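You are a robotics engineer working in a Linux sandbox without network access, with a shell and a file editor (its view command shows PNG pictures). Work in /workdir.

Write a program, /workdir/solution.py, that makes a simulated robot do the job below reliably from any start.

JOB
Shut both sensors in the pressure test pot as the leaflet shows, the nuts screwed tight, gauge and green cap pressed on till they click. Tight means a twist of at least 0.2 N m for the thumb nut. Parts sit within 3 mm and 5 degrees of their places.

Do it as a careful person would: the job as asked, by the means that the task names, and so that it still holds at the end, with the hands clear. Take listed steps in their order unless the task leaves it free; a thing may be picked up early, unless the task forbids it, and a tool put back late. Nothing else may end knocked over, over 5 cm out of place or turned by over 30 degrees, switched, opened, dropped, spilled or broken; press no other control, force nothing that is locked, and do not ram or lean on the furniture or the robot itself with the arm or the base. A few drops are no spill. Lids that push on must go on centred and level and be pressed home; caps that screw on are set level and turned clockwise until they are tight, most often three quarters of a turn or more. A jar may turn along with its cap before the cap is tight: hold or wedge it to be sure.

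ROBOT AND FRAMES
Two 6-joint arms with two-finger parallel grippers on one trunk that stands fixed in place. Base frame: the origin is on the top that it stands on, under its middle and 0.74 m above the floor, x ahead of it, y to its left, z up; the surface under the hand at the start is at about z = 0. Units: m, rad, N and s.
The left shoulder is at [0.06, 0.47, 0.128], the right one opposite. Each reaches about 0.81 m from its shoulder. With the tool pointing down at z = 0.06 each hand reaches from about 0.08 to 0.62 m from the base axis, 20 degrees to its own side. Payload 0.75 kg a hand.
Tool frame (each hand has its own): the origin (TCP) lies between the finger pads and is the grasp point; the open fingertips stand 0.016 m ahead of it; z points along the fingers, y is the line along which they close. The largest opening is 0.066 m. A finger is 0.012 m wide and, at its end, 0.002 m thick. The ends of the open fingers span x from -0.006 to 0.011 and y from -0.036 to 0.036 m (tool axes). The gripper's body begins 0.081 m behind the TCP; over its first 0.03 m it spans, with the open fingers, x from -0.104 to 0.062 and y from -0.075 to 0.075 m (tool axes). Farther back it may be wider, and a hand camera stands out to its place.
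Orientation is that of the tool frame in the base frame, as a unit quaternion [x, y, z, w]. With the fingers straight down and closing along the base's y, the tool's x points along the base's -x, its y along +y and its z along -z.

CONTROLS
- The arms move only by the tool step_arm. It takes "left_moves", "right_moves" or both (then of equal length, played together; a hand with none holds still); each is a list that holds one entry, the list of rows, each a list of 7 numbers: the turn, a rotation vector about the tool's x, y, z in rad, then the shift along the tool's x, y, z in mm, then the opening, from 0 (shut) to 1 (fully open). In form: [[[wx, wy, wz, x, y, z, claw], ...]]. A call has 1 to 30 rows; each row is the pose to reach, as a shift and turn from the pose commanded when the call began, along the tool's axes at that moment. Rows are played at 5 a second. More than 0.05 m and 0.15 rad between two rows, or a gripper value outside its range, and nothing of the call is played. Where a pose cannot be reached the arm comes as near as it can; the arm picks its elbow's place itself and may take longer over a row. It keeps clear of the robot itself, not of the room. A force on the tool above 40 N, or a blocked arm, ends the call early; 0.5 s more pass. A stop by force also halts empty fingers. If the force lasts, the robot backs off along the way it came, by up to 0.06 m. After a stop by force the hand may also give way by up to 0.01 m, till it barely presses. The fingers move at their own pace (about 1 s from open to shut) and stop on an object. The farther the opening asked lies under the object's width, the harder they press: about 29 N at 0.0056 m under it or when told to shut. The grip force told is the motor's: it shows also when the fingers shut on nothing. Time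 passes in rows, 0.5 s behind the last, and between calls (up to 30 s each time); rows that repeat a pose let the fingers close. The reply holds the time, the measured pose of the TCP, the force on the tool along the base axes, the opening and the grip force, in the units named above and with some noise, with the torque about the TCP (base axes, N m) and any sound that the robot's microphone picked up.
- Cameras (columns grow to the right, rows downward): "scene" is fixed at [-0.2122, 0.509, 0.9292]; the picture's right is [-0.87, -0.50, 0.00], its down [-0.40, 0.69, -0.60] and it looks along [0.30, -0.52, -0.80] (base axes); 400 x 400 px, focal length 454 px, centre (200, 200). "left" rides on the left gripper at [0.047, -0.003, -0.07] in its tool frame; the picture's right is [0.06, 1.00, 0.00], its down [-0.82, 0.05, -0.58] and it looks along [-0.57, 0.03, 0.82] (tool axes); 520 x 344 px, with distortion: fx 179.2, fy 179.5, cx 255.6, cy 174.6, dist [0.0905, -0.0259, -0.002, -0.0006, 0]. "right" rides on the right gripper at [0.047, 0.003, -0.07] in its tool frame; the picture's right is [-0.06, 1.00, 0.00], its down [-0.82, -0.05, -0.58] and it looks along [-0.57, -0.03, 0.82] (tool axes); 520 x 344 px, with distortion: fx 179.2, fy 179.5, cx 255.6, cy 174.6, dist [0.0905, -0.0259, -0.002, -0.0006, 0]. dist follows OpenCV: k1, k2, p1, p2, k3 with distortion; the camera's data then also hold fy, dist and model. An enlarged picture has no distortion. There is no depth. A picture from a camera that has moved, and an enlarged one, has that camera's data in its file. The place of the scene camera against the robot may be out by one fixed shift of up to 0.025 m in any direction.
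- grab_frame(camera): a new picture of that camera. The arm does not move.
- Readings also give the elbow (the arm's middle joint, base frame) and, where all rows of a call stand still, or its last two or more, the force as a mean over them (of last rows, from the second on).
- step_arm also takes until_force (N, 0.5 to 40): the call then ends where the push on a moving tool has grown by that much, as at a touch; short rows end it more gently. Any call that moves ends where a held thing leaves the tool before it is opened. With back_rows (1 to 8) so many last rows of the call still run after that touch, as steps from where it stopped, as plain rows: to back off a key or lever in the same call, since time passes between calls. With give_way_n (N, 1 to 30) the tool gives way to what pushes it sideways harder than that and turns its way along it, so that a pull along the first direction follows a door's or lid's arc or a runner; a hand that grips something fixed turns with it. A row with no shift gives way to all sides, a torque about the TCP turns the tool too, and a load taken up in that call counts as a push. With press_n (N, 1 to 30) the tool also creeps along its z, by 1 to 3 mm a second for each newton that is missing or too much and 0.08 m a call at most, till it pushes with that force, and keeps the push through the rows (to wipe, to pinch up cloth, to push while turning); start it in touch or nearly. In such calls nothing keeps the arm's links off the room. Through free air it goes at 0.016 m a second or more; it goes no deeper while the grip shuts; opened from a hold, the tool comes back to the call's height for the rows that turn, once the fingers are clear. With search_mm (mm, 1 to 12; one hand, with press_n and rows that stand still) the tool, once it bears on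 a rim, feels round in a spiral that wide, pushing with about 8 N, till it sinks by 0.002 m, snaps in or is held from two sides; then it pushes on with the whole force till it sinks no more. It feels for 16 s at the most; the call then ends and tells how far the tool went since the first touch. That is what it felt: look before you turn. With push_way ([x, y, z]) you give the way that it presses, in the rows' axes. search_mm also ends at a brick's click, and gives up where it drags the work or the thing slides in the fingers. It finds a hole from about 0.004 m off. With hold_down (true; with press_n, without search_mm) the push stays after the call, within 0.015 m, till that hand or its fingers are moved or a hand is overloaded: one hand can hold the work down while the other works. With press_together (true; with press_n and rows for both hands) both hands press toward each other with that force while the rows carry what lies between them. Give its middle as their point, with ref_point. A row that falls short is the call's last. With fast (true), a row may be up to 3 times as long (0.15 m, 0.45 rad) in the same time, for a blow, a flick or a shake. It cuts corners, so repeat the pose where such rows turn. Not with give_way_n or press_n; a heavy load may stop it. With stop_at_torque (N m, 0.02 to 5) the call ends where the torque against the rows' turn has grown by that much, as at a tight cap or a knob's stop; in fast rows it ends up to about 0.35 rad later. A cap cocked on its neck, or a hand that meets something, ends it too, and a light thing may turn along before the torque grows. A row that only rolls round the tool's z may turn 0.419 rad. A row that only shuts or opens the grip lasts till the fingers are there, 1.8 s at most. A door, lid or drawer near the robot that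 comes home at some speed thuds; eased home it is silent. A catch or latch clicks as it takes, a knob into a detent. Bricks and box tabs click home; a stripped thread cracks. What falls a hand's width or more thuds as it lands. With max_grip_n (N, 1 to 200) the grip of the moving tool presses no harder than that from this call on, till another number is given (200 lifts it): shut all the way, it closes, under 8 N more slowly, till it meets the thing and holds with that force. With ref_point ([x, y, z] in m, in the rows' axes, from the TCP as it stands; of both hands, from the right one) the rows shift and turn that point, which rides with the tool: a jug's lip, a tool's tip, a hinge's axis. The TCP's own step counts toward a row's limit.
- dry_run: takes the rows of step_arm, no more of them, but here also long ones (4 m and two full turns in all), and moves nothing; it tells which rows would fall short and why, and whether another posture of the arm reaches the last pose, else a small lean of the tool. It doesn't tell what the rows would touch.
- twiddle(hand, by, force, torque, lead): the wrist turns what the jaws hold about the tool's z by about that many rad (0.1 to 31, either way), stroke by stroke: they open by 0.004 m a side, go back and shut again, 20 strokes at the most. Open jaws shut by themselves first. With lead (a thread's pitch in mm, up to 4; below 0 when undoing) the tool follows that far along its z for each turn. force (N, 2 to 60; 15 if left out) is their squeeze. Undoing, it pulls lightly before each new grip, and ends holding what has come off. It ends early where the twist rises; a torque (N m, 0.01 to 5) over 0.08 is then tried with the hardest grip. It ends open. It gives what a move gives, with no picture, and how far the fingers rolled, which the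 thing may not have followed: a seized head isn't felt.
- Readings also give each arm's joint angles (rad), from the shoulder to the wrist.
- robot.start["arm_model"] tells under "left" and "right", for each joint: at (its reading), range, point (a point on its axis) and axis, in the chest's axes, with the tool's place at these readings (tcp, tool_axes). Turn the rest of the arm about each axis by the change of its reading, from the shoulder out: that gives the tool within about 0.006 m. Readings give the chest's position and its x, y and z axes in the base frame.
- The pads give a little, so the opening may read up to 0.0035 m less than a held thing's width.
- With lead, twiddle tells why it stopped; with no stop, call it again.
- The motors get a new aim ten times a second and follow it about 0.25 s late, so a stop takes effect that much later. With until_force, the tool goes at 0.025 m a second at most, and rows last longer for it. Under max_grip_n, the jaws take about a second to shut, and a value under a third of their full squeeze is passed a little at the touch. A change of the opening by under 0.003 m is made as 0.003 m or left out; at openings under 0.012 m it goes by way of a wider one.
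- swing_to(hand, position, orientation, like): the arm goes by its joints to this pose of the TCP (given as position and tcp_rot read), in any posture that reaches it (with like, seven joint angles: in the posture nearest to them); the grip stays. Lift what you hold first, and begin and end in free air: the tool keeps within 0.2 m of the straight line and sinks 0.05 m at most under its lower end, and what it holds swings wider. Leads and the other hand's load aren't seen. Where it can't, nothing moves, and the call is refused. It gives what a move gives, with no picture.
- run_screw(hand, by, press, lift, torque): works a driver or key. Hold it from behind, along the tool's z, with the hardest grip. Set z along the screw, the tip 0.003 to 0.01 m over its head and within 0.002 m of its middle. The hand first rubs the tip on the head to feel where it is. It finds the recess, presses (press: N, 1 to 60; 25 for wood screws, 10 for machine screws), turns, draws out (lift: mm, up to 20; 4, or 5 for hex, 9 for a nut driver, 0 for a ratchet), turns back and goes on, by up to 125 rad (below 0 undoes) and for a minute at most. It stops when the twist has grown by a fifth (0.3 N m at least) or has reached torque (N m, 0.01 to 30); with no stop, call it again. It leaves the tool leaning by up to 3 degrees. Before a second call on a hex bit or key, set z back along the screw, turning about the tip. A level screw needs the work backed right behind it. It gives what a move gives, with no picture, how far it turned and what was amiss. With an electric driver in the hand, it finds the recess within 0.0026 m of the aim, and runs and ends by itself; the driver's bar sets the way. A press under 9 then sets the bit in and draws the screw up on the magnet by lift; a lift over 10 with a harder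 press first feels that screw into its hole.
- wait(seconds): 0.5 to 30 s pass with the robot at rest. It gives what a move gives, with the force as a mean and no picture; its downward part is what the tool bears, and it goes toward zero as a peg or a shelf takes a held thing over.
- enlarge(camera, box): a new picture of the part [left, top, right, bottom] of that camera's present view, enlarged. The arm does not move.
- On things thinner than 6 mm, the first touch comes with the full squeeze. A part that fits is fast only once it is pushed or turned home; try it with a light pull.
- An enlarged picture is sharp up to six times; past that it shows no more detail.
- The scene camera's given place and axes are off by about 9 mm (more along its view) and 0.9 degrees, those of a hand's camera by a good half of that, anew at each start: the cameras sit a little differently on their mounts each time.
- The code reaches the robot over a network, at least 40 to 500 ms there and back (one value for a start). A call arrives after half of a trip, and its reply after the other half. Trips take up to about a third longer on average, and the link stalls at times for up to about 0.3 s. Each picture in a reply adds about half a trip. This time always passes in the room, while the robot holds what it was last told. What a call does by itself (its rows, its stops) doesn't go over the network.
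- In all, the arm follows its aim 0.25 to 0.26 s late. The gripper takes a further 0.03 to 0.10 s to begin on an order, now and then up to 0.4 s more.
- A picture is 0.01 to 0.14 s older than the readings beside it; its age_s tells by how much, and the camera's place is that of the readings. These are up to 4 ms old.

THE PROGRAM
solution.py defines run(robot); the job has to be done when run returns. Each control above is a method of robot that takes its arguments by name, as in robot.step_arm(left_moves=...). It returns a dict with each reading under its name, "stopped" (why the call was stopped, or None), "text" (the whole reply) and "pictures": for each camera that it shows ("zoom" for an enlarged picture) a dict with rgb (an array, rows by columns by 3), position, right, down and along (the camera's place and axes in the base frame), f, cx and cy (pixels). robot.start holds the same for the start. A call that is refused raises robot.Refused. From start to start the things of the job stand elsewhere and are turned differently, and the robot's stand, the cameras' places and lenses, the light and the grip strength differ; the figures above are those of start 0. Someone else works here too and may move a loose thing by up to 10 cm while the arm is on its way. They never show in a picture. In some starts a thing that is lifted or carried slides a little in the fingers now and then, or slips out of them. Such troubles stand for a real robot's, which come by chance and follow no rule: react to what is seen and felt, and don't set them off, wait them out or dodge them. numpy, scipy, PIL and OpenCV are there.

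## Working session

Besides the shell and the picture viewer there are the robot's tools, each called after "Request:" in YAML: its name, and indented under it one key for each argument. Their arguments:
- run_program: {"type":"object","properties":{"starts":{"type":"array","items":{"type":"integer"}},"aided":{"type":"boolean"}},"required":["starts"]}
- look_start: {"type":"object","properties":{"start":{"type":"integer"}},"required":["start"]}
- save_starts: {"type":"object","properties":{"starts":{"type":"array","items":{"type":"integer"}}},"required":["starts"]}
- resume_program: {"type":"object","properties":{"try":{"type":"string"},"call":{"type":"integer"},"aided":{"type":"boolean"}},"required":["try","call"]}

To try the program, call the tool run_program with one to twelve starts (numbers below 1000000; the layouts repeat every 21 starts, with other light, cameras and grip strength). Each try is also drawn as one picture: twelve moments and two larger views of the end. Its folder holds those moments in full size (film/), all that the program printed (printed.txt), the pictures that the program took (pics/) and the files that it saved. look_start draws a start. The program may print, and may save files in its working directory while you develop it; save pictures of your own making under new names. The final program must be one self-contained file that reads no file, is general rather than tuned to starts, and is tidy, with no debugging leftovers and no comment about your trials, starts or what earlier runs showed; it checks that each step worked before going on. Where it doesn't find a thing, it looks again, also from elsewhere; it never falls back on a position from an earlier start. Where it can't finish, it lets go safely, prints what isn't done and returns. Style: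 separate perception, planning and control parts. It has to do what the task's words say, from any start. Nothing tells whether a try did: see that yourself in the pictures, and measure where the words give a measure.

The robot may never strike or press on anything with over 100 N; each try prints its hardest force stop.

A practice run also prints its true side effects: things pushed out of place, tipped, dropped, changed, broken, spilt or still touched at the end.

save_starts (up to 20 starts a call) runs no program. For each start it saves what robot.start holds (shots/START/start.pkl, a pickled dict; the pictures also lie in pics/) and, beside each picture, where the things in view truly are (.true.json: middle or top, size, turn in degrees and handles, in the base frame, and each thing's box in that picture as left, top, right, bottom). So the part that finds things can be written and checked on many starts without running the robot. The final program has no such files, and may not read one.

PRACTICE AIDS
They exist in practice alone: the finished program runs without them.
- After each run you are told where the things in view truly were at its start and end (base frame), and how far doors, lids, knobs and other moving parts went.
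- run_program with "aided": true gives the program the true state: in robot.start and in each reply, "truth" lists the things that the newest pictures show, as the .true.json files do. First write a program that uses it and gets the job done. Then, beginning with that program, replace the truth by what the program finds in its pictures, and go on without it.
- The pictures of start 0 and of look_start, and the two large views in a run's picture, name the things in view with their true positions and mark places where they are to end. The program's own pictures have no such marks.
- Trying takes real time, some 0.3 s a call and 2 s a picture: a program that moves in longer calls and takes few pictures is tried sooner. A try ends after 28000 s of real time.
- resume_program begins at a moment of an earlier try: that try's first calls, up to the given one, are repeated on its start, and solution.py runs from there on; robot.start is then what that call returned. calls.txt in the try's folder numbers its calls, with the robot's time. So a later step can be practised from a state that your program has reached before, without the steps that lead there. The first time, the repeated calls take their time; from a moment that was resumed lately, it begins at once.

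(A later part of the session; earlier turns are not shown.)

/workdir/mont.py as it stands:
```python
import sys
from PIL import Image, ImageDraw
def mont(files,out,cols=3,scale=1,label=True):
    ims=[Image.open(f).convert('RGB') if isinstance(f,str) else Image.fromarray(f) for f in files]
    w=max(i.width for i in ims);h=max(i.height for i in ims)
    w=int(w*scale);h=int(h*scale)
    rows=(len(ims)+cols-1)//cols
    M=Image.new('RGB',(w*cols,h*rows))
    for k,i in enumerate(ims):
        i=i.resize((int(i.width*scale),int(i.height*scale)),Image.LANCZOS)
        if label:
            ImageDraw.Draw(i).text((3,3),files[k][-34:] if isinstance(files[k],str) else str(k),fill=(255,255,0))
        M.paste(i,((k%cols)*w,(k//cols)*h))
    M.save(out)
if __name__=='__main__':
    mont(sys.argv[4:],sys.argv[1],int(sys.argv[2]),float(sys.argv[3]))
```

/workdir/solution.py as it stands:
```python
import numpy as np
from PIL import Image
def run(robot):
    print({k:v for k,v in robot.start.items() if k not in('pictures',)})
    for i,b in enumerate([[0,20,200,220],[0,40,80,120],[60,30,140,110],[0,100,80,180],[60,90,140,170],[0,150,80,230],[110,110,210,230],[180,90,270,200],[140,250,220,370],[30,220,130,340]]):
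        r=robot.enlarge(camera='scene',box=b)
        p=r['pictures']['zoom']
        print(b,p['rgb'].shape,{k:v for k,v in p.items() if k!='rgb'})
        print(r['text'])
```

View /workdir/v/a.png

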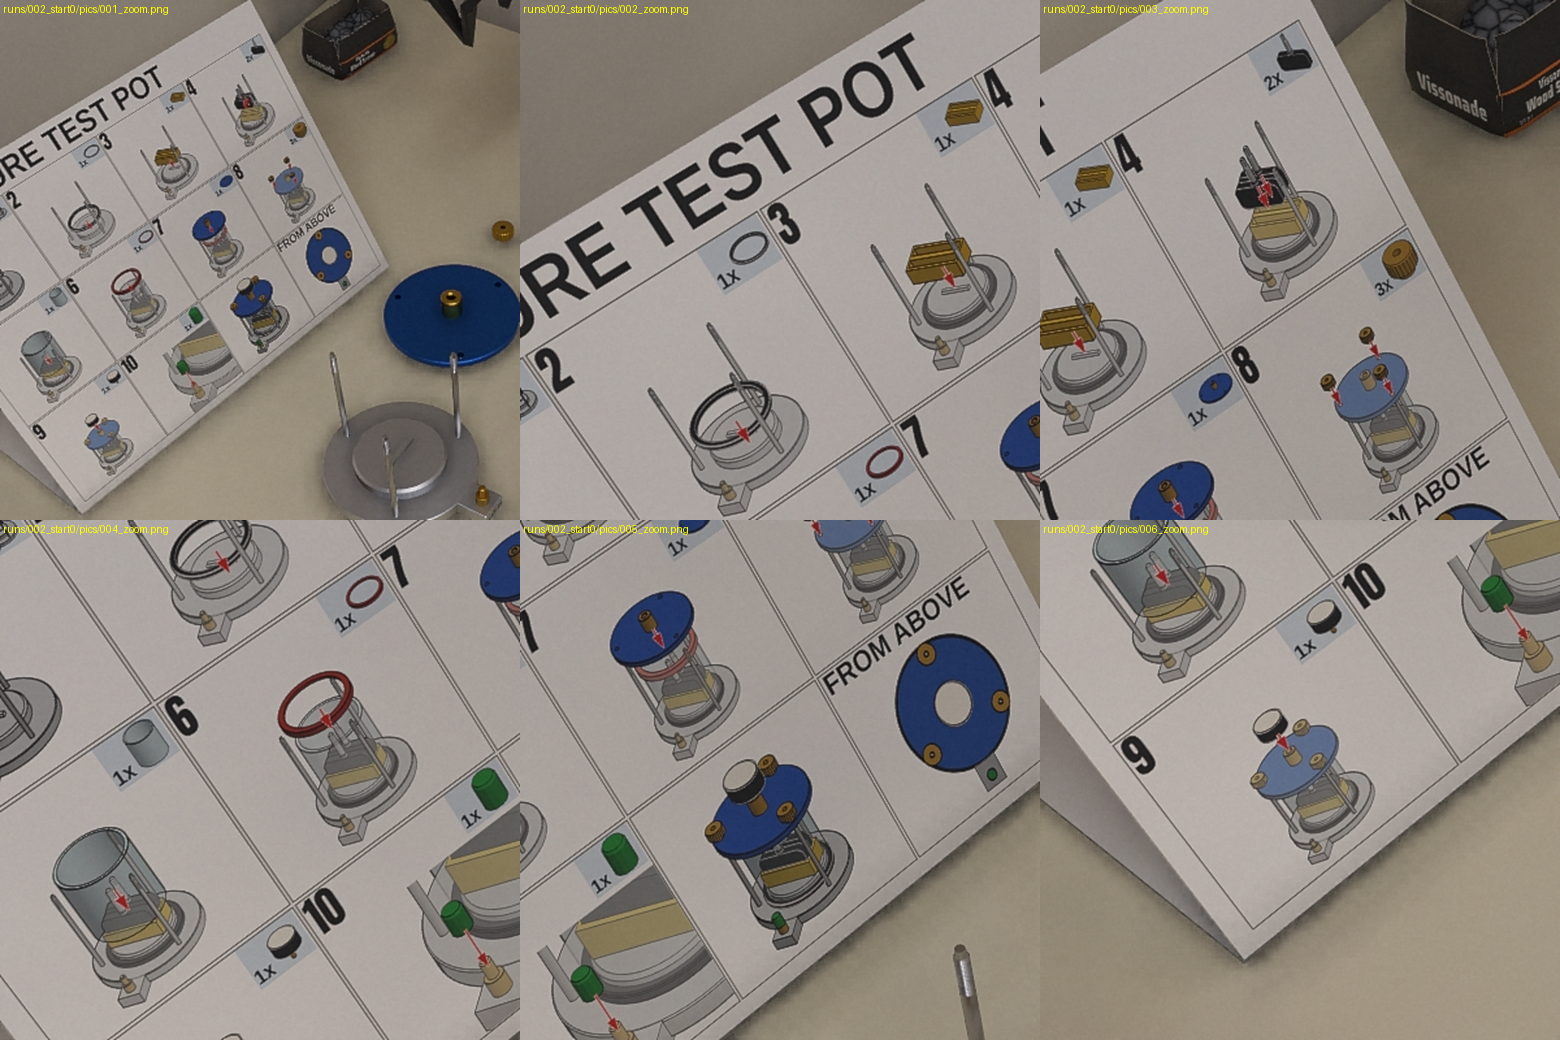

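View /workdir/v/b.png

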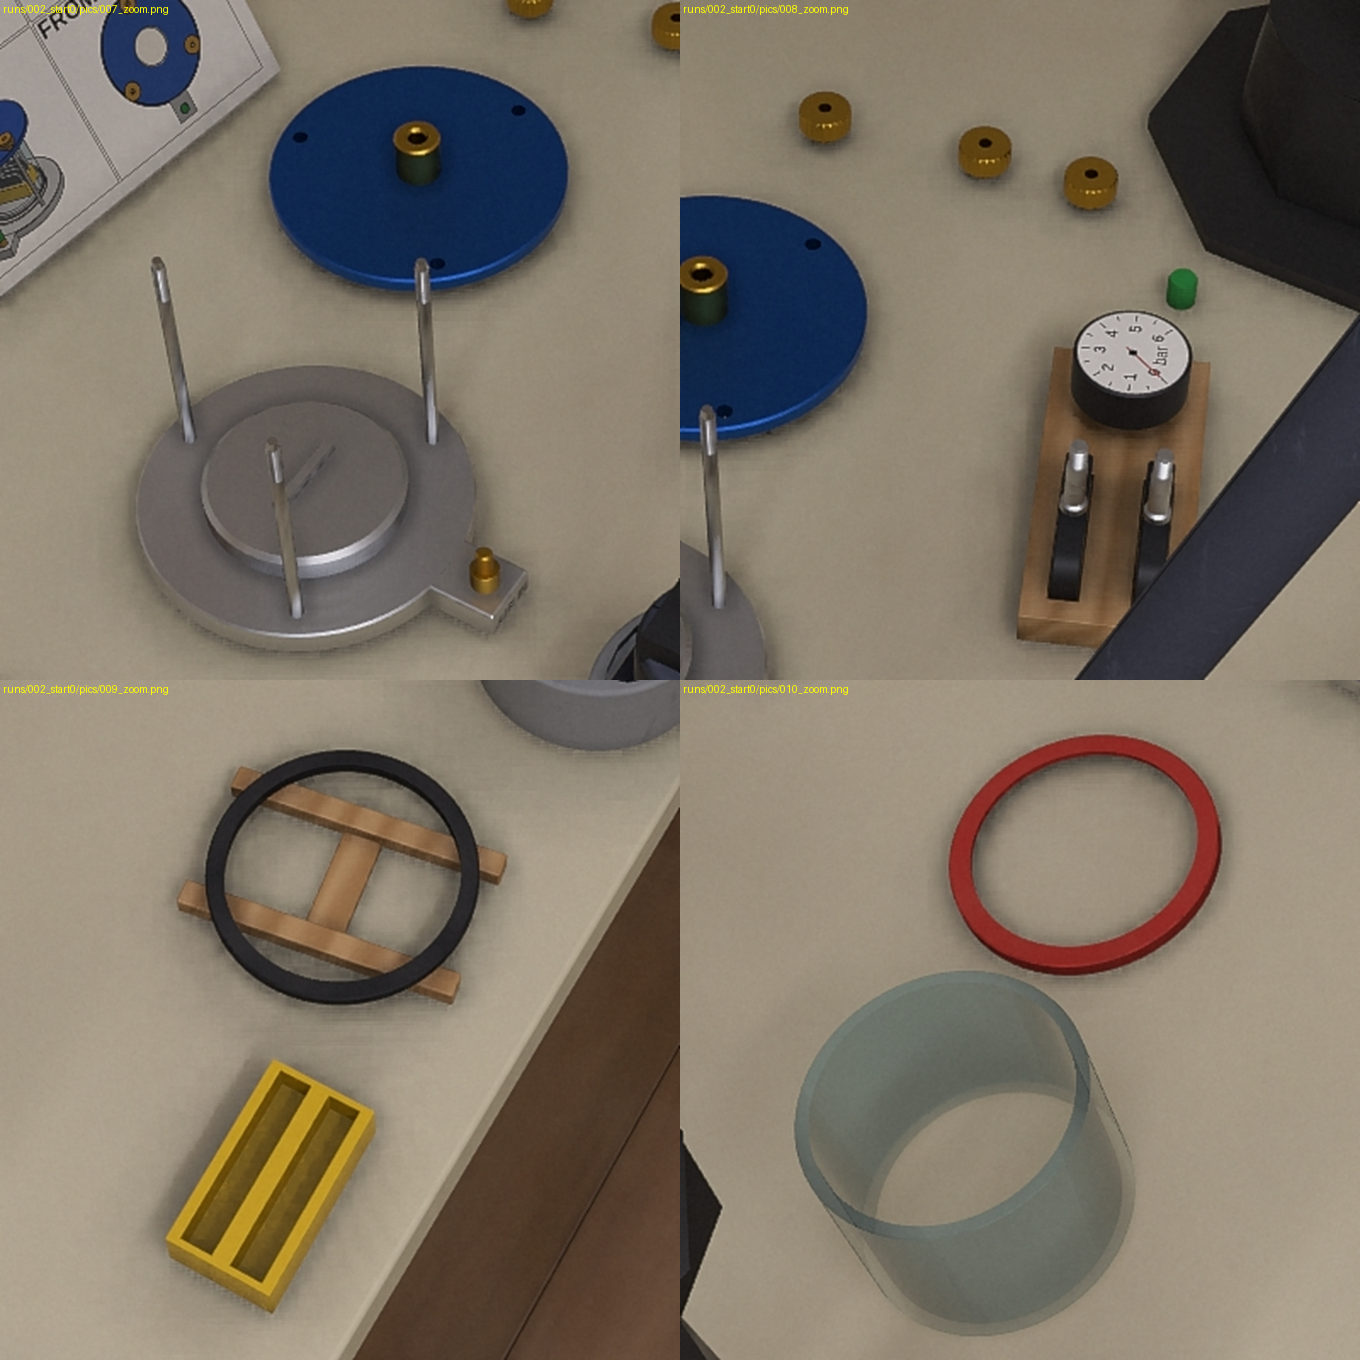

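```bash
cd /workdir; cat > t1.py <<'EOF'
import pickle, json, numpy as np
from mont import mont
ims=[]
for s in range(20):
    d=pickle.load(open(f'shots/{s}/start.pkl','rb'))
    ims.append(d['pictures']['scene']['rgb'])
    p=d['pictures']['scene']
    th={}
    for c in ['scene','left','right']:
        for t in json.load(open(f'shots/{s}/pics/000_{c}.true.json'))['things']:
            th[(t['name'],tuple(t['centre']))]=t
    print(s,'cam',p['position'],p['along'],p['f'],'L',d['left_position'],'R',d['right_position'],d['chest position'],d['arm_model']['left']['point'][1])
    print('   ','; '.join(f"{t['name'][:14]} {t['centre'][0]:.3f},{t['centre'][1]:.3f} {t['yaw']:.0f}" for t in th.values()))
mont(ims[:12],'v/a.png',4,1.0)
mont(ims[12:],'v/b.png',4,1.0)
EOF
python3 t1.py
```

```text
0 cam [-0.2122  0.509   0.9292] [ 0.2995 -0.5212 -0.7992] 453.8 L [0.397, 0.4694, 0.2678] R [0.3106, -0.3512, 0.2731] [0.0, 0.0, 0.128] [0.06, 0.47, 0.0]
    test pot base 0.195,-0.022 -90; lower seal 0.031,0.144 -80; sensor cradle -0.010,0.258 -88; finished senso 0.041,-0.190 -68; finished senso 0.072,-0.177 -68; clear barrel 0.189,0.306 -89; upper seal 0.254,0.171 -85; pot lid 0.273,-0.213 -80; thumb nut 0.216,-0.366 -96; thumb nut 0.164,-0.373 -81; thumb nut 0.292,-0.349 -85; pressure gauge 0.085,-0.254 -68; safety goggles 0.600,0.540 -76; sensor holder 0.068,-0.212 -68; leaflet 0.499,-0.048 -98
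1 cam [-0.5688 -0.4686  1.0668] [ 0.612   0.334  -0.7169] 517.1 L [0.2903, -0.0084, 0.2148] R [0.3489, -0.3804, 0.3015] [0.0, -0.0, 0.1281] [0.06, 0.47, 0.0]
    test pot base 0.245,0.006 -83; lower seal 0.053,0.201 -75; sensor cradle 0.075,0.338 -101; finished senso 0.042,-0.100 -93; finished senso 0.076,-0.101 -93; clear barrel 0.210,0.342 -108; upper seal 0.263,0.182 -71; pot lid 0.204,-0.187 -97; thumb nut 0.137,-0.305 -90; thumb nut 0.318,-0.346 -89; thumb nut 0.362,-0.225 -57; pressure gauge 0.056,-0.177 -93; inlet cap 0.190,-0.373 -116; leaflet 0.524,0.061 -105; sensor holder 0.058,-0.131 -93; seal rest 0.053,0.201 -75
2 cam [-0.3183 -0.5006  0.785 ] [ 0.5399  0.4528 -0.7095] 403.4 L [0.3959, 0.4697, 0.2043] R [0.3205, -0.3604, 0.3389] [0.0002, -0.0, 0.1279] [0.06, 0.47, 0.0]
    test pot base 0.206,-0.005 -88; lower seal 0.047,0.154 -71; sensor cradle 0.031,0.311 -103; finished senso 0.013,-0.140 -87; finished senso 0.047,-0.138 -87; clear barrel 0.187,0.320 -79; upper seal 0.242,0.171 -82; pot lid 0.194,-0.211 -78; thumb nut 0.027,-0.307 -69; thumb nut 0.114,-0.355 -100; thumb nut 0.339,-0.315 -113; pressure gauge 0.035,-0.215 -87; inlet cap 0.106,-0.318 -88; safety goggles 0.600,0.540 -76; leaflet 0.524,-0.048 -100
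3 cam [-0.2418  0.4518  0.9239] [ 0.3309 -0.4774 -0.814 ] 413.0 L [0.3957, 0.4696, 0.2036] R [0.2807, -0.3097, 0.329] [0.0, 0.0, 0.128] [0.06, 0.47, 0.0]
    test pot base 0.186,-0.009 -88; lower seal 0.055,0.149 -97; sensor cradle 0.045,0.322 -110; finished senso 0.049,-0.171 -103; finished senso 0.083,-0.179 -103; clear barrel 0.221,0.368 -116; upper seal 0.286,0.189 -112; pot lid 0.209,-0.203 -80; thumb nut 0.135,-0.343 -100; thumb nut 0.186,-0.368 -99; thumb nut 0.288,-0.345 -81; pressure gauge 0.049,-0.249 -103; safety goggles 0.600,0.540 -76; sensor holder 0.059,-0.204 -103; leaflet 0.531,-0.084 -83
4 cam [-0.5669  0.6177  1.1325] [ 0.5542 -0.4216 -0.7177] 436.1 L [0.3962, 0.4696, 0.25] R [0.3633, -0.4206, 0.2546] [-0.0001, -0.0, 0.1279] [0.06, 0.47, 0.0]
    test pot base 0.244,-0.001 -84; lower seal 0.045,0.173 -80; sensor cradle 0.098,0.344 -86; finished senso 0.035,-0.183 -86; finished senso 0.068,-0.180 -86; clear barrel 0.249,0.328 -112; upper seal 0.274,0.183 -84; pot lid 0.207,-0.220 -89; thumb nut 0.209,-0.334 -97; thumb nut 0.283,-0.345 -101; pressure gauge 0.056,-0.257 -86; safety goggles 0.600,0.540 -76; box of wood sc 0.640,-0.550 -98; leaflet 0.492,-0.080 -83; sensor holder 0.053,-0.211 -86
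5 cam [-0.4837 -0.59    0.6867] [ 0.6335  0.5317 -0.5621] 478.7 L [0.2899, -0.0028, 0.214] R [0.3981, -0.4459, 0.2386] [-0.0001, 0.0001, 0.1279] [0.06, 0.47, 0.0]
    test pot base 0.235,-0.002 -103; lower seal 0.047,0.129 -74; sensor cradle 0.009,0.274 -74; finished senso 0.012,-0.171 -106; finished senso 0.045,-0.180 -106; clear barrel 0.180,0.338 -111; upper seal 0.204,0.187 -107; pot lid 0.227,-0.201 -87; thumb nut 0.127,-0.361 -87; thumb nut 0.339,-0.336 -120; thumb nut 0.182,-0.360 -123; pressure gauge 0.008,-0.248 -106; inlet cap 0.107,-0.324 -92; leaflet 0.479,0.118 -88; box of wood sc 0.640,-0.550 -98; seal rest 0.047,0.129 -74
6 cam [0.0739 0.6208 0.774 ] [ 0.09   -0.666  -0.7405] 382.5 L [0.29, -0.0002, 0.2146] R [0.2787, -0.381, 0.2626] [-0.0001, -0.0, 0.1281] [0.06, 0.47, 0.0]
    test pot base 0.181,0.017 -93; lower seal 0.073,0.171 -93; sensor cradle 0.089,0.307 -122; finished senso 0.042,-0.177 -120; finished senso 0.071,-0.194 -120; clear barrel 0.225,0.330 -112; upper seal 0.229,0.184 -78; pot lid 0.224,-0.211 -103; thumb nut 0.155,-0.332 -101; thumb nut 0.232,-0.369 -85; thumb nut 0.296,-0.346 -126; pressure gauge 0.019,-0.251 -120; inlet cap 0.175,-0.381 -74; leaflet 0.534,0.027 -98; seal rest 0.073,0.171 -93; sensor holder 0.041,-0.211 -120
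7 cam [-0.0676 -0.4927  0.9146] [ 0.216   0.4467 -0.8682] 417.8 L [0.3957, 0.4695, 0.2046] R [0.2738, -0.3167, 0.348] [0.0001, -0.0, 0.128] [0.06, 0.47, 0.0]
    test pot base 0.208,0.049 -81; lower seal 0.017,0.129 -85; sensor cradle 0.105,0.297 -89; finished senso 0.031,-0.136 -104; finished senso 0.064,-0.144 -104; clear barrel 0.302,0.385 -68; upper seal 0.236,0.215 -101; pot lid 0.214,-0.151 -72; thumb nut 0.141,-0.312 -119; thumb nut 0.190,-0.322 -111; thumb nut 0.251,-0.319 -105; pressure gauge 0.029,-0.213 -104; inlet cap 0.013,-0.290 -91; safety goggles 0.600,0.590 -76; sensor holder 0.040,-0.169 -104; leaflet 0.521,0.067 -71
8 cam [0.6463 0.3489 0.8973] [-0.4966 -0.3244 -0.8051] 460.0 L [0.3297, 0.3621, 0.3013] R [0.3963, -0.4698, 0.205] [0.0001, 0.0001, 0.1281] [0.06, 0.47, 0.0]
    test pot base 0.173,0.003 104; lower seal 0.266,-0.205 79; sensor cradle 0.246,-0.338 102; finished senso 0.295,0.179 75; finished senso 0.262,0.188 75; clear barrel 0.110,-0.324 128; upper seal 0.075,-0.161 91; pot lid 0.004,0.190 93; thumb nut 0.188,0.235 127; thumb nut -0.080,0.313 113; pressure gauge 0.298,0.257 75; inlet cap 0.270,0.325 96; sensor holder 0.286,0.212 75; seal rest 0.266,-0.205 79
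9 cam [-0.3956 -0.5119  0.8091] [ 0.593   0.4571 -0.6629] 506.2 L [0.3965, 0.4707, 0.2753] R [0.3392, -0.3664, 0.2796] [-0.0, -0.0001, 0.128] [0.06, 0.47, 0.0]
    test pot base 0.198,-0.059 -95; lower seal 0.060,0.139 -68; sensor cradle 0.079,0.275 -88; finished senso 0.018,-0.166 -110; finished senso 0.050,-0.178 -110; clear barrel 0.186,0.294 -91; upper seal 0.233,0.101 -96; pot lid 0.222,-0.266 -83; thumb nut 0.197,-0.418 -78; thumb nut 0.200,-0.375 -90; thumb nut 0.374,-0.371 -64; pressure gauge 0.007,-0.243 -110; inlet cap 0.070,-0.319 -76; safety goggles 0.600,0.490 -76; leaflet 0.488,-0.024 -104; sensor holder 0.023,-0.200 -110
10 cam [-0.4273 -0.424   0.8221] [ 0.5958  0.4275 -0.68  ] 449.5 L [0.3963, 0.4697, 0.2506] R [0.3268, -0.4285, 0.2562] [0.0001, 0.0, 0.128] [0.06, 0.47, 0.0]
    test pot base 0.204,0.024 -95; lower seal 0.032,0.192 -68; sensor cradle 0.002,0.319 -123; finished senso 0.000,-0.141 -92; finished senso 0.034,-0.142 -92; clear barrel 0.287,0.325 -86; upper seal 0.228,0.187 -80; pot lid 0.251,-0.199 -97; thumb nut 0.215,-0.376 -90; thumb nut 0.126,-0.340 -81; thumb nut 0.377,-0.214 -120; pressure gauge 0.014,-0.217 -92; inlet cap 0.108,-0.253 -70; safety goggles 0.600,0.540 -76; box of wood sc 0.640,-0.550 -98
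11 cam [-0.266  -0.4259  0.8574] [ 0.4997  0.374  -0.7813] 418.2 L [0.3959, 0.4706, 0.2043] R [0.2804, -0.3693, 0.3257] [-0.0, 0.0001, 0.1281] [0.06, 0.47, 0.0]
    test pot base 0.167,-0.001 -94; lower seal 0.065,0.175 -86; sensor cradle 0.080,0.334 -79; finished senso 0.090,-0.149 -119; finished senso 0.120,-0.165 -119; clear barrel 0.214,0.304 -93; upper seal 0.246,0.171 -84; pot lid 0.296,-0.209 -91; thumb nut 0.126,-0.303 -126; thumb nut 0.185,-0.352 -84; thumb nut 0.127,-0.369 -88; pressure gauge 0.069,-0.224 -119; inlet cap 0.012,-0.308 -97; safety goggles 0.600,0.540 -76; sensor holder 0.091,-0.183 -119
12 cam [ 0.859  -0.5266  1.1404] [-0.4807  0.4398 -0.7586] 549.5 L [0.3275, 0.5006, 0.3067] R [0.3964, -0.4701, 0.2046] [-0.0002, 0.0001, 0.128] [0.06, 0.47, 0.0]
    test pot base 0.169,-0.006 84; lower seal 0.270,-0.204 95; sensor cradle 0.230,-0.368 98; finished senso 0.284,0.172 101; finished senso 0.251,0.165 101; clear barrel 0.089,-0.306 68; upper seal 0.063,-0.183 100; pot lid 0.099,0.208 103; thumb nut 0.129,0.369 74; thumb nut 0.082,0.338 100; thumb nut -0.029,0.258 109; pressure gauge 0.252,0.243 101; inlet cap 0.246,0.345 80; seal rest 0.270,-0.204 95; sensor holder 0.261,0.198 101
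13 cam [-0.1474  0.3072  1.4227] [ 0.1698 -0.2913 -0.9415] 539.8 L [0.3966, 0.4695, 0.2501] R [0.3682, -0.3906, 0.2551] [0.0, -0.0, 0.128] [0.06, 0.47, 0.0]
    test pot base 0.177,-0.053 -82; lower seal 0.037,0.129 -89; sensor cradle 0.078,0.309 -88; finished senso 0.025,-0.229 -100; finished senso 0.058,-0.235 -100; clear barrel 0.191,0.320 -78; upper seal 0.244,0.117 -81; pot lid 0.288,-0.243 -79; thumb nut 0.128,-0.305 -111; thumb nut 0.311,-0.384 -74; thumb nut 0.168,-0.396 -81; pressure gauge 0.028,-0.307 -100; safety goggles 0.600,0.490 -76; leaflet 0.517,-0.157 -95; box of wood sc 0.640,-0.600 -98; sensor holder 0.036,-0.261 -100
14 cam [-0.1743  0.4917  0.9592] [ 0.3405 -0.4963 -0.7986] 391.7 L [0.3971, 0.4701, 0.2757] R [0.3337, -0.4799, 0.2803] [-0.0, -0.0, 0.128] [0.06, 0.47, 0.0]
    test pot base 0.203,-0.002 -94; lower seal 0.014,0.133 -94; sensor cradle 0.050,0.260 -110; finished senso 0.056,-0.186 -88; finished senso 0.090,-0.185 -88; clear barrel 0.289,0.316 -78; upper seal 0.196,0.167 -111; pot lid 0.282,-0.214 -87; thumb nut 0.171,-0.239 -59; thumb nut 0.109,-0.335 -115; thumb nut 0.240,-0.377 -111; pressure gauge 0.076,-0.262 -88; safety goggles 0.600,0.540 -76; box of wood sc 0.640,-0.550 -98; leaflet 0.509,0.118 -100
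15 cam [-0.4543 -0.4842  0.6172] [ 0.6626  0.4839 -0.5716] 422.1 L [0.3955, 0.4705, 0.2042] R [0.282, -0.3091, 0.3337] [-0.0001, -0.0001, 0.128] [0.06, 0.47, 0.0]
    test pot base 0.161,0.018 -93; lower seal 0.058,0.204 -81; sensor cradle 0.043,0.329 -68; finished senso 0.077,-0.162 -58; finished senso 0.106,-0.145 -58; clear barrel 0.213,0.346 -81; upper seal 0.252,0.181 -104; pot lid 0.296,-0.190 -92; thumb nut 0.024,-0.308 -82; thumb nut 0.124,-0.322 -60; thumb nut 0.237,-0.362 -60; pressure gauge 0.131,-0.218 -58; inlet cap 0.068,-0.322 -92; safety goggles 0.600,0.540 -76; sensor holder 0.107,-0.179 -58
16 cam [ 0.599  -0.549   0.8239] [-0.3764  0.6066 -0.7002] 431.8 L [0.3541, 0.4811, 0.2899] R [0.397, -0.4705, 0.2843] [-0.0, -0.0001, 0.1279] [0.06, 0.47, 0.0]
    test pot base 0.156,0.019 94; lower seal 0.218,-0.182 98; sensor cradle 0.192,-0.338 102; finished senso 0.278,0.190 92; finished senso 0.244,0.189 92; clear barrel 0.054,-0.309 91; upper seal 0.047,-0.161 65; pot lid 0.069,0.210 93; thumb nut 0.161,0.330 118; thumb nut 0.103,0.327 102; thumb nut 0.013,0.327 89; pressure gauge 0.258,0.266 92; inlet cap 0.332,0.324 109; sensor holder 0.260,0.220 92; seal rest 0.218,-0.182 98
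17 cam [-0.8679  0.4904  0.8616] [ 0.732  -0.407  -0.5464] 536.3 L [0.3963, 0.4704, 0.2584] R [0.3778, -0.4222, 0.2636] [0.0001, 0.0001, 0.1282] [0.06, 0.47, 0.0]
    test pot base 0.181,-0.020 -92; lower seal 0.062,0.200 -79; sensor cradle 0.058,0.323 -113; finished senso 0.023,-0.186 -105; finished senso 0.056,-0.194 -105; clear barrel 0.222,0.334 -86; upper seal 0.257,0.147 -69; pot lid 0.194,-0.206 -99; thumb nut 0.115,-0.358 -72; thumb nut 0.310,-0.275 -94; thumb nut 0.294,-0.352 -114; pressure gauge 0.020,-0.264 -105; safety goggles 0.600,0.540 -76; box of wood sc 0.640,-0.550 -98
18 cam [0.686  0.4273 0.8231] [-0.5664 -0.4052 -0.7176] 440.6 L [0.2976, 0.456, 0.3124] R [0.3956, -0.471, 0.2047] [0.0001, 0.0002, 0.128] [0.06, 0.47, 0.0]
    test pot base 0.155,0.007 91; lower seal 0.249,-0.177 67; sensor cradle 0.194,-0.364 80; finished senso 0.305,0.186 109; finished senso 0.273,0.175 109; clear barrel 0.084,-0.316 98; upper seal 0.095,-0.166 71; pot lid 0.017,0.202 80; thumb nut 0.163,0.225 90; thumb nut 0.094,0.348 129; thumb nut 0.010,0.339 76; pressure gauge 0.264,0.252 109; inlet cap 0.199,0.258 95; seal rest 0.249,-0.177 67; sensor holder 0.279,0.208 109
19 cam [-0.4988  0.5473  0.7002] [ 0.5904 -0.5754 -0.5659] 453.1 L [0.3959, 0.4704, 0.2048] R [0.3049, -0.449, 0.3238] [0.0001, -0.0001, 0.128] [0.06, 0.47, 0.0]
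    test pot base 0.224,-0.001 -86; lower seal 0.056,0.197 -101; sensor cradle 0.051,0.331 -91; finished senso 0.041,-0.132 -87; finished senso 0.075,-0.130 -87; clear barrel 0.205,0.319 -98; upper seal 0.231,0.167 -103; pot lid 0.206,-0.206 -99; thumb nut 0.147,-0.369 -86; thumb nut 0.193,-0.366 -99; thumb nut 0.336,-0.336 -90; pressure gauge 0.062,-0.207 -87; inlet cap 0.001,-0.274 -64; safety goggles 0.600,0.540 -76
```

View /workdir/v/a.png

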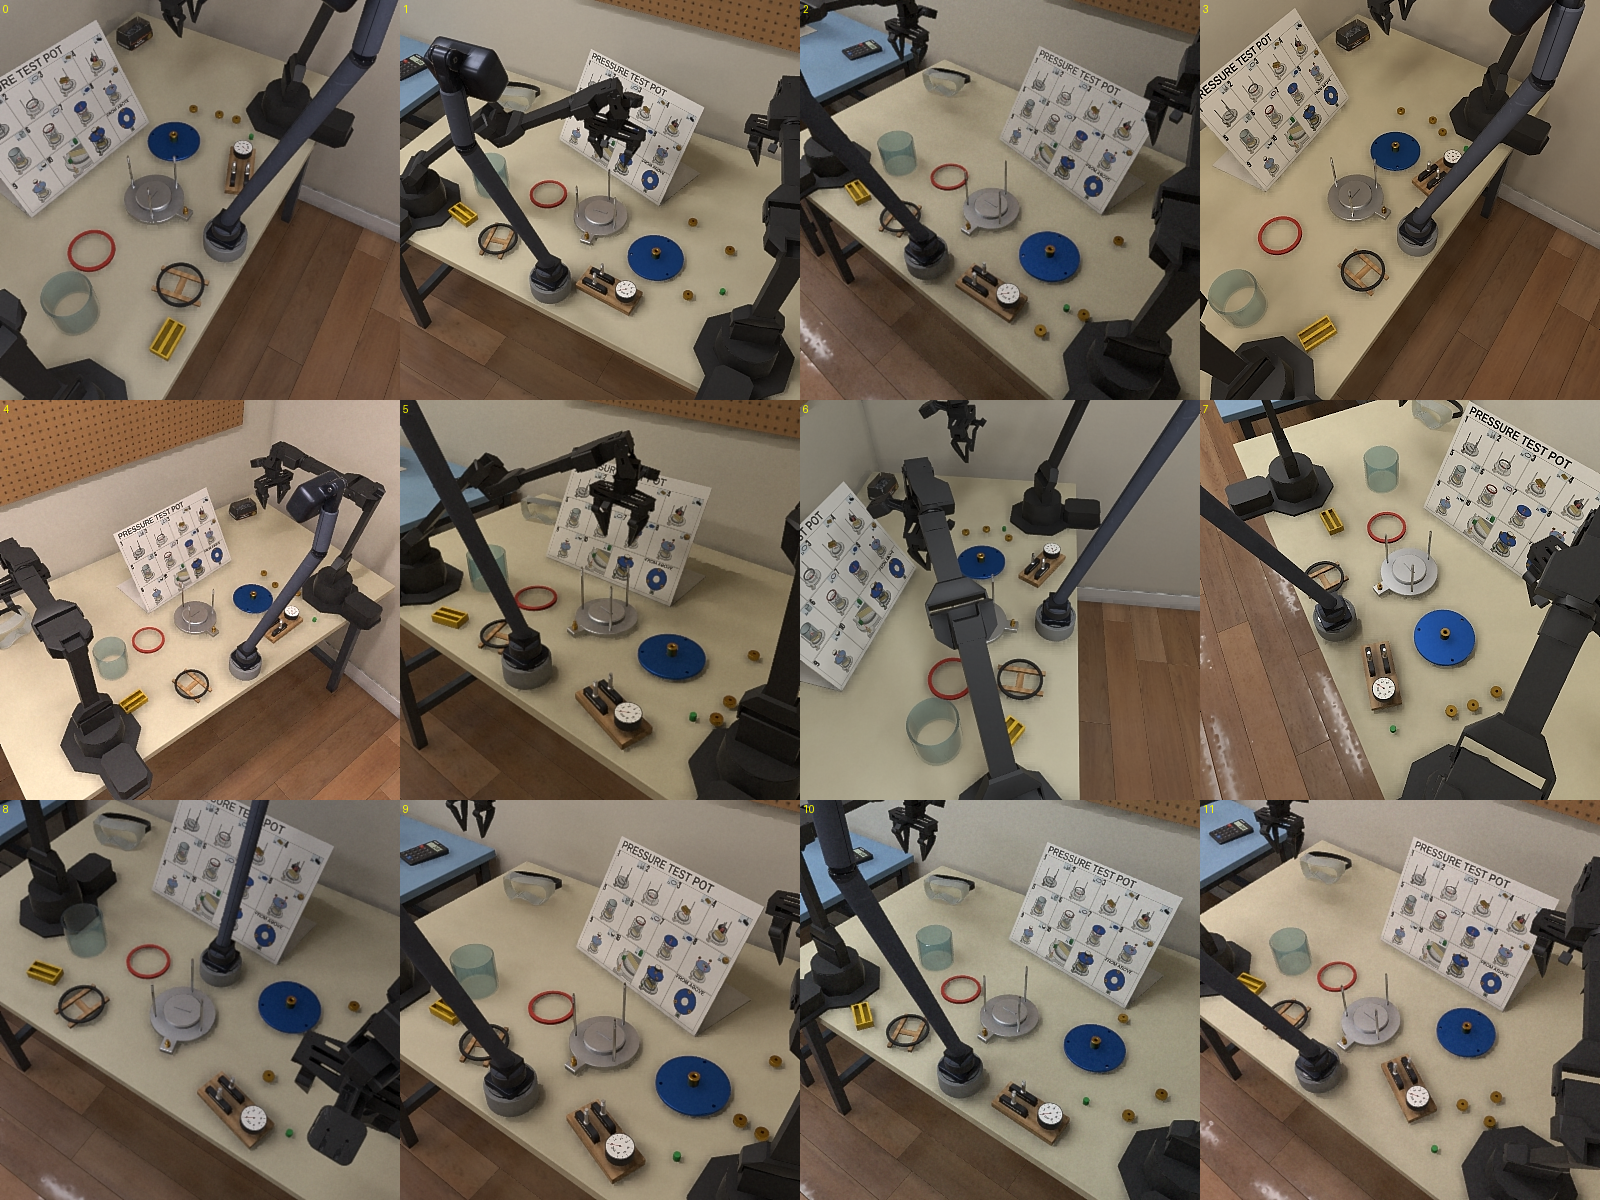

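View /workdir/v/b.png

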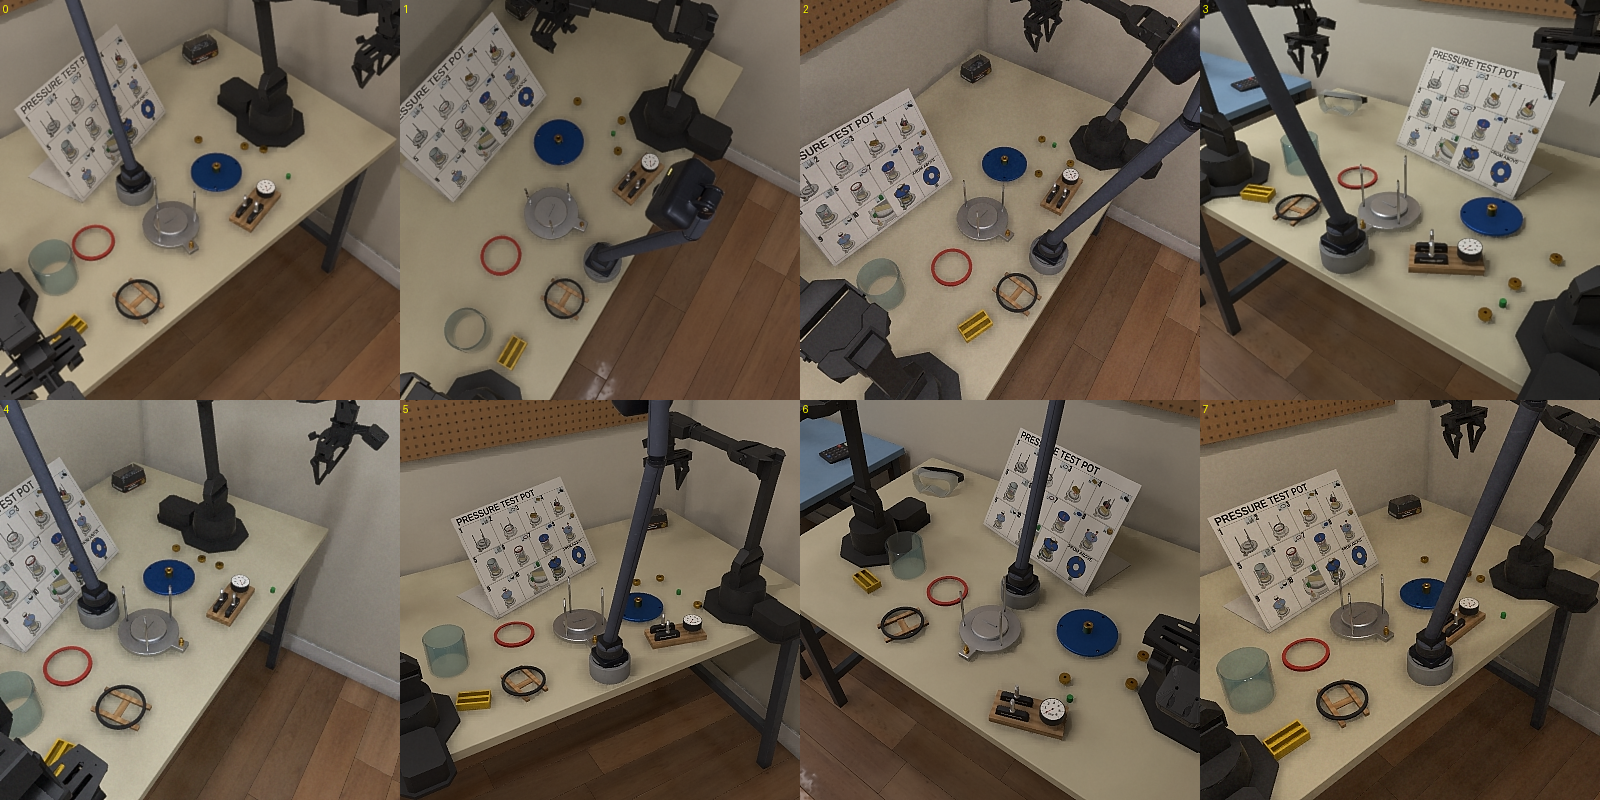

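```bash
cd /workdir
cat > xlib.py <<'EOF'
import numpy as np, pickle, time
from scipy.spatial.transform import Rotation as Rot
class X:
    def __init__(s,robot):
        s.r=robot; s.last=robot.start; s.log=[('start',{},s.strip(robot.start))]; s.grip={'left':1.0,'right':1.0}; s.npic=0
    def strip(s,r):
        d={k:v for k,v in r.items() if k!='pictures'}
        d['pictures']={k:dict(p) for k,p in r.get('pictures',{}).items()}
        return d
    def call(s,name,**kw):
        r=getattr(s.r,name)(**kw)
        s.log.append((name,kw,s.strip(r)))
        if 'left_position' in r: s.last=r
        return r
    def pose(s,h):
        return np.array(s.last[h+'_position']),Rot.from_quat(s.last[h+'_tcp_rot']).as_matrix()
    def goto(s,h,p,R,g=None,step=0.035,hold=1,**kw):
        if g is not None: s.grip[h]=g
        p0,R0=s.pose(h)
        d=R0.T@(np.array(p)-p0); w=Rot.from_matrix(R0.T@R).as_rotvec()
        n=int(max(1,np.ceil(np.linalg.norm(d)/step),np.ceil(np.linalg.norm(w)/0.14)))
        rows=[list(w*k/n)+list(d*1000*k/n)+[s.grip[h]] for k in range(1,n+1)]
        rows+= [rows[-1]]*hold
        return s.call('step_arm',**{h+'_moves':[[[float(x) for x in r] for r in rows]]},**kw)
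    def save(s):
        pickle.dump(s.log,open('log.pkl','wb'))
def down(yaw,tilt=0):
    # yaw: direction the camera looks to (minus tool x); tilt: fingers lean toward that direction
    return Rot.from_euler('z',yaw,degrees=True).as_matrix()@Rot.from_euler('y',-tilt,degrees=True).as_matrix()@np.diag([-1.,1,-1])
EOF
cat > e1.py <<'EOF'
def run(robot):
    x=X(robot)
    def show(r,h):
        print(r['t'],r[h+'_position'],r[h+'_tcp_rot'],r[h+'_contact_force'],r['stopped'],list(r['pictures']))
    t=time.time()
    r=x.goto('left',[0.25,0.25,0.25],down(-70)); show(r,'left'); print(r['text']); print(time.time()-t)
    r=x.goto('left',[0.19,0.04,0.20],down(-70)); show(r,'left')
    r=x.goto('left',[0.19,0.04,0.20],down(-70)); show(r,'left')
    r=x.call('grab_frame',camera='left'); print(r['text'], r.keys())
    r=x.call('enlarge',camera='left',box=[150,0,360,172]); print(r['text'],r.keys(),r['pictures']['zoom']['rgb'].shape)
    r=x.call('enlarge',camera='left',box=[0,0,520,344]); print(r['text'],r['pictures']['zoom']['rgb'].shape)
    r=x.call('enlarge',camera='left',box=[200,50,300,116]); print(r['text'],r['pictures']['zoom']['rgb'].shape)
    r=x.call('enlarge',camera='scene',box=[40,60,200,220])
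    r=x.goto('right',[0.25,-0.25,0.22],down(90,25)); show(r,'right')
    r=x.call('grab_frame',camera='right')
    for yaw in (-20,30,-120,-170):
        r=x.goto('left',[0.19,0.08,0.20],down(yaw)); show(r,'left')
        r=x.call('enlarge',camera='scene',box=[40,60,200,220])
        r=x.call('enlarge',camera='right',box=[130,100,390,344])
    x.save()
EOF
cat xlib.py e1.py > solution.py
```

```text
(no output)
```

Request:
run_program:
  starts: [0]
  aided: true

```text
start 0: the program ran to its end; ended at 29 s after 22 calls; force stops 0; side effects: none; picture: runs/003_start0/film.png
truly, at the start (base frame, m): test pot base middle [0.195, -0.022, 0.065], turned -90.0 degrees; lower seal middle [0.031, 0.144, 0.012], turned -80.0 degrees; sensor cradle middle [-0.01, 0.258, 0.01], turned -88.0 degrees; finished sensor middle [0.041, -0.19, 0.038], turned -68.0 degrees; finished sensor middle [0.072, -0.177, 0.038], turned -68.0 degrees; clear barrel middle [0.189, 0.306, 0.045], turned -89.0 degrees; upper seal middle [0.254, 0.171, 0.004], turned -85.0 degrees; pot lid middle [0.273, -0.213, 0.018], turned -80.0 degrees; thumb nut middle [0.216, -0.366, 0.008], turned -96.0 degrees; thumb nut middle [0.164, -0.373, 0.008], turned -81.0 degrees; thumb nut middle [0.292, -0.349, 0.008], turned -85.0 degrees; pressure gauge middle [0.085, -0.254, 0.027], turned -68.0 degrees; safety goggles middle [0.6, 0.54, 0.037], turned -76.0 degrees; sensor holder middle [0.068, -0.212, 0.008], turned -68.0 degrees; leaflet middle [0.499, -0.048, 0.133], turned -98.0 degrees
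truly, at the end (base frame, m): test pot base middle [0.195, -0.022, 0.065], turned -90.0 degrees; lower seal middle [0.031, 0.144, 0.012], turned -80.0 degrees; sensor cradle middle [-0.01, 0.258, 0.01], turned -88.0 degrees; finished sensor middle [0.041, -0.19, 0.038], turned -68.0 degrees; finished sensor middle [0.072, -0.177, 0.038], turned -68.0 degrees; clear barrel middle [0.189, 0.306, 0.045], turned -89.0 degrees; upper seal middle [0.254, 0.171, 0.004], turned -85.0 degrees; pot lid middle [0.273, -0.213, 0.018], turned -80.0 degrees; thumb nut middle [0.216, -0.366, 0.008], turned -96.0 degrees; thumb nut middle [0.164, -0.373, 0.008], turned -81.0 degrees; thumb nut middle [0.292, -0.349, 0.008], turned -85.0 degrees; pressure gauge middle [0.085, -0.254, 0.027], turned -68.0 degrees; seal rest middle [0.031, 0.144, 0.005], turned -80.0 degrees; sensor holder middle [0.068, -0.212, 0.008], turned -68.0 degrees; leaflet middle [0.499, -0.048, 0.133], turned -98.0 degrees
2.7 [0.2488, 0.2536, 0.2491] [0.569, 0.822, 0.006, 0.0] [-3.3, 6.0, -3.8] None []
t: 2.7
left_position: [0.2488, 0.2536, 0.2491]
left_tcp_rot: [0.569, 0.822, 0.006, 0.0]
left_contact_force: [-3.3, 6.0, -3.8]
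left_ft_torque: [0.13, 0.16, 0.0]
left_gripper_width: 0.066
left_grasp_force: 0.0
left_joint angles: [0.862, -0.234, 0.0, 1.756, -0.012, 1.625, -0.351]
left_elbow: [0.052, 0.479, 0.434]
right_position: [0.3106, -0.3511, 0.273]
right_tcp_rot: [-0.002, 1.0, -0.001, -0.004]
right_contact_force: [1.3, 0.6, 1.6]
right_ft_torque: [-0.15, 0.07, -0.01]
right_gripper_width: 0.066
right_grasp_force: 0.1
right_joint angles: [0.442, -0.257, 0.0, 1.695, 0.002, 1.71, 0.436]
right_elbow: [0.043, -0.4781, 0.433]
left joints allow a turn about the tool's z of: [2.618, -3.316]
chest position: [0.0, 0.0, 0.128]
chest axes: [[1.0, 0.0, 0.0], [0.0, 1.0, 0.0], [0.0, 0.0, 1.0]]
2.0172348022460938
5.1 [0.1882, 0.0385, 0.201] [0.578, 0.816, 0.004, 0.002] [-2.4, 9.7, -4.8] None []
6.3 [0.1884, 0.0377, 0.2007] [0.576, 0.818, 0.001, 0.001] [0.4, -2.0, 2.6] None []
taken dict_keys(['stopped', 'text', 'taken', 'truth', 'pictures'])
2.15 times; it has an f, cx and cy of its own dict_keys(['stopped', 'text', '2.15 times; it has an f, cx and cy of its own', 'truth', 'pictures']) (347, 520, 3)
1.05 times; it has an f, cx and cy of its own (347, 520, 3)
5.29 times; it has an f, cx and cy of its own (347, 520, 3)
12.2 [0.252, -0.25, 0.2207] [-0.69, 0.692, 0.149, 0.151] [3.3, 1.9, 4.6] None []
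15.1 [0.1916, 0.0784, 0.1888] [0.175, 0.985, 0.009, -0.007] [3.6, -10.6, 2.6] None []
18.5 [0.1914, 0.0801, 0.1988] [-0.261, 0.965, -0.001, -0.001] [2.2, -6.0, 0.5] None []
24.3 [0.1887, 0.0818, 0.2] [0.865, 0.502, 0.002, -0.002] [-1.2, 2.7, -4.4] None []
27.7 [0.1894, 0.0802, 0.2016] [0.996, 0.086, 0.001, 0.002] [-0.4, 2.8, -4.1] None []
```

```bash
cd /workdir; ls runs/003_start0 runs/003_start0/pics | tr '\n' ' '; P=runs/003_start0/pics; python3 mont.py v/a.png 3 1 $(ls $P/*.png | grep -v 000_ | head -6); python3 mont.py v/b.png 3 1 $(ls $P/*.png | grep -v 000_ | tail -8)
```

```text
runs/003_start0: calls.txt film film.png log.pkl pics printed.txt solution.py  runs/003_start0/pics: 000_left.json 000_left.png 000_right.json 000_right.png 000_scene.json 000_scene.png 005_left.json 005_left.png 006_zoom.json 006_zoom.png 007_zoom.json 007_zoom.png 008_zoom.json 008_zoom.png 009_zoom.json 009_zoom.png 012_right.json 012_right.png 014_zoom.json 014_zoom.png 015_zoom.json 015_zoom.png 018_zoom.json 018_zoom.png 019_zoom.json 019_zoom.png 022_zoom.json 022_zoom.png 023_zoom.json 023_zoom.png 025_zoom.json 025_zoom.png 026_zoom.json 026_zoom.png 
```

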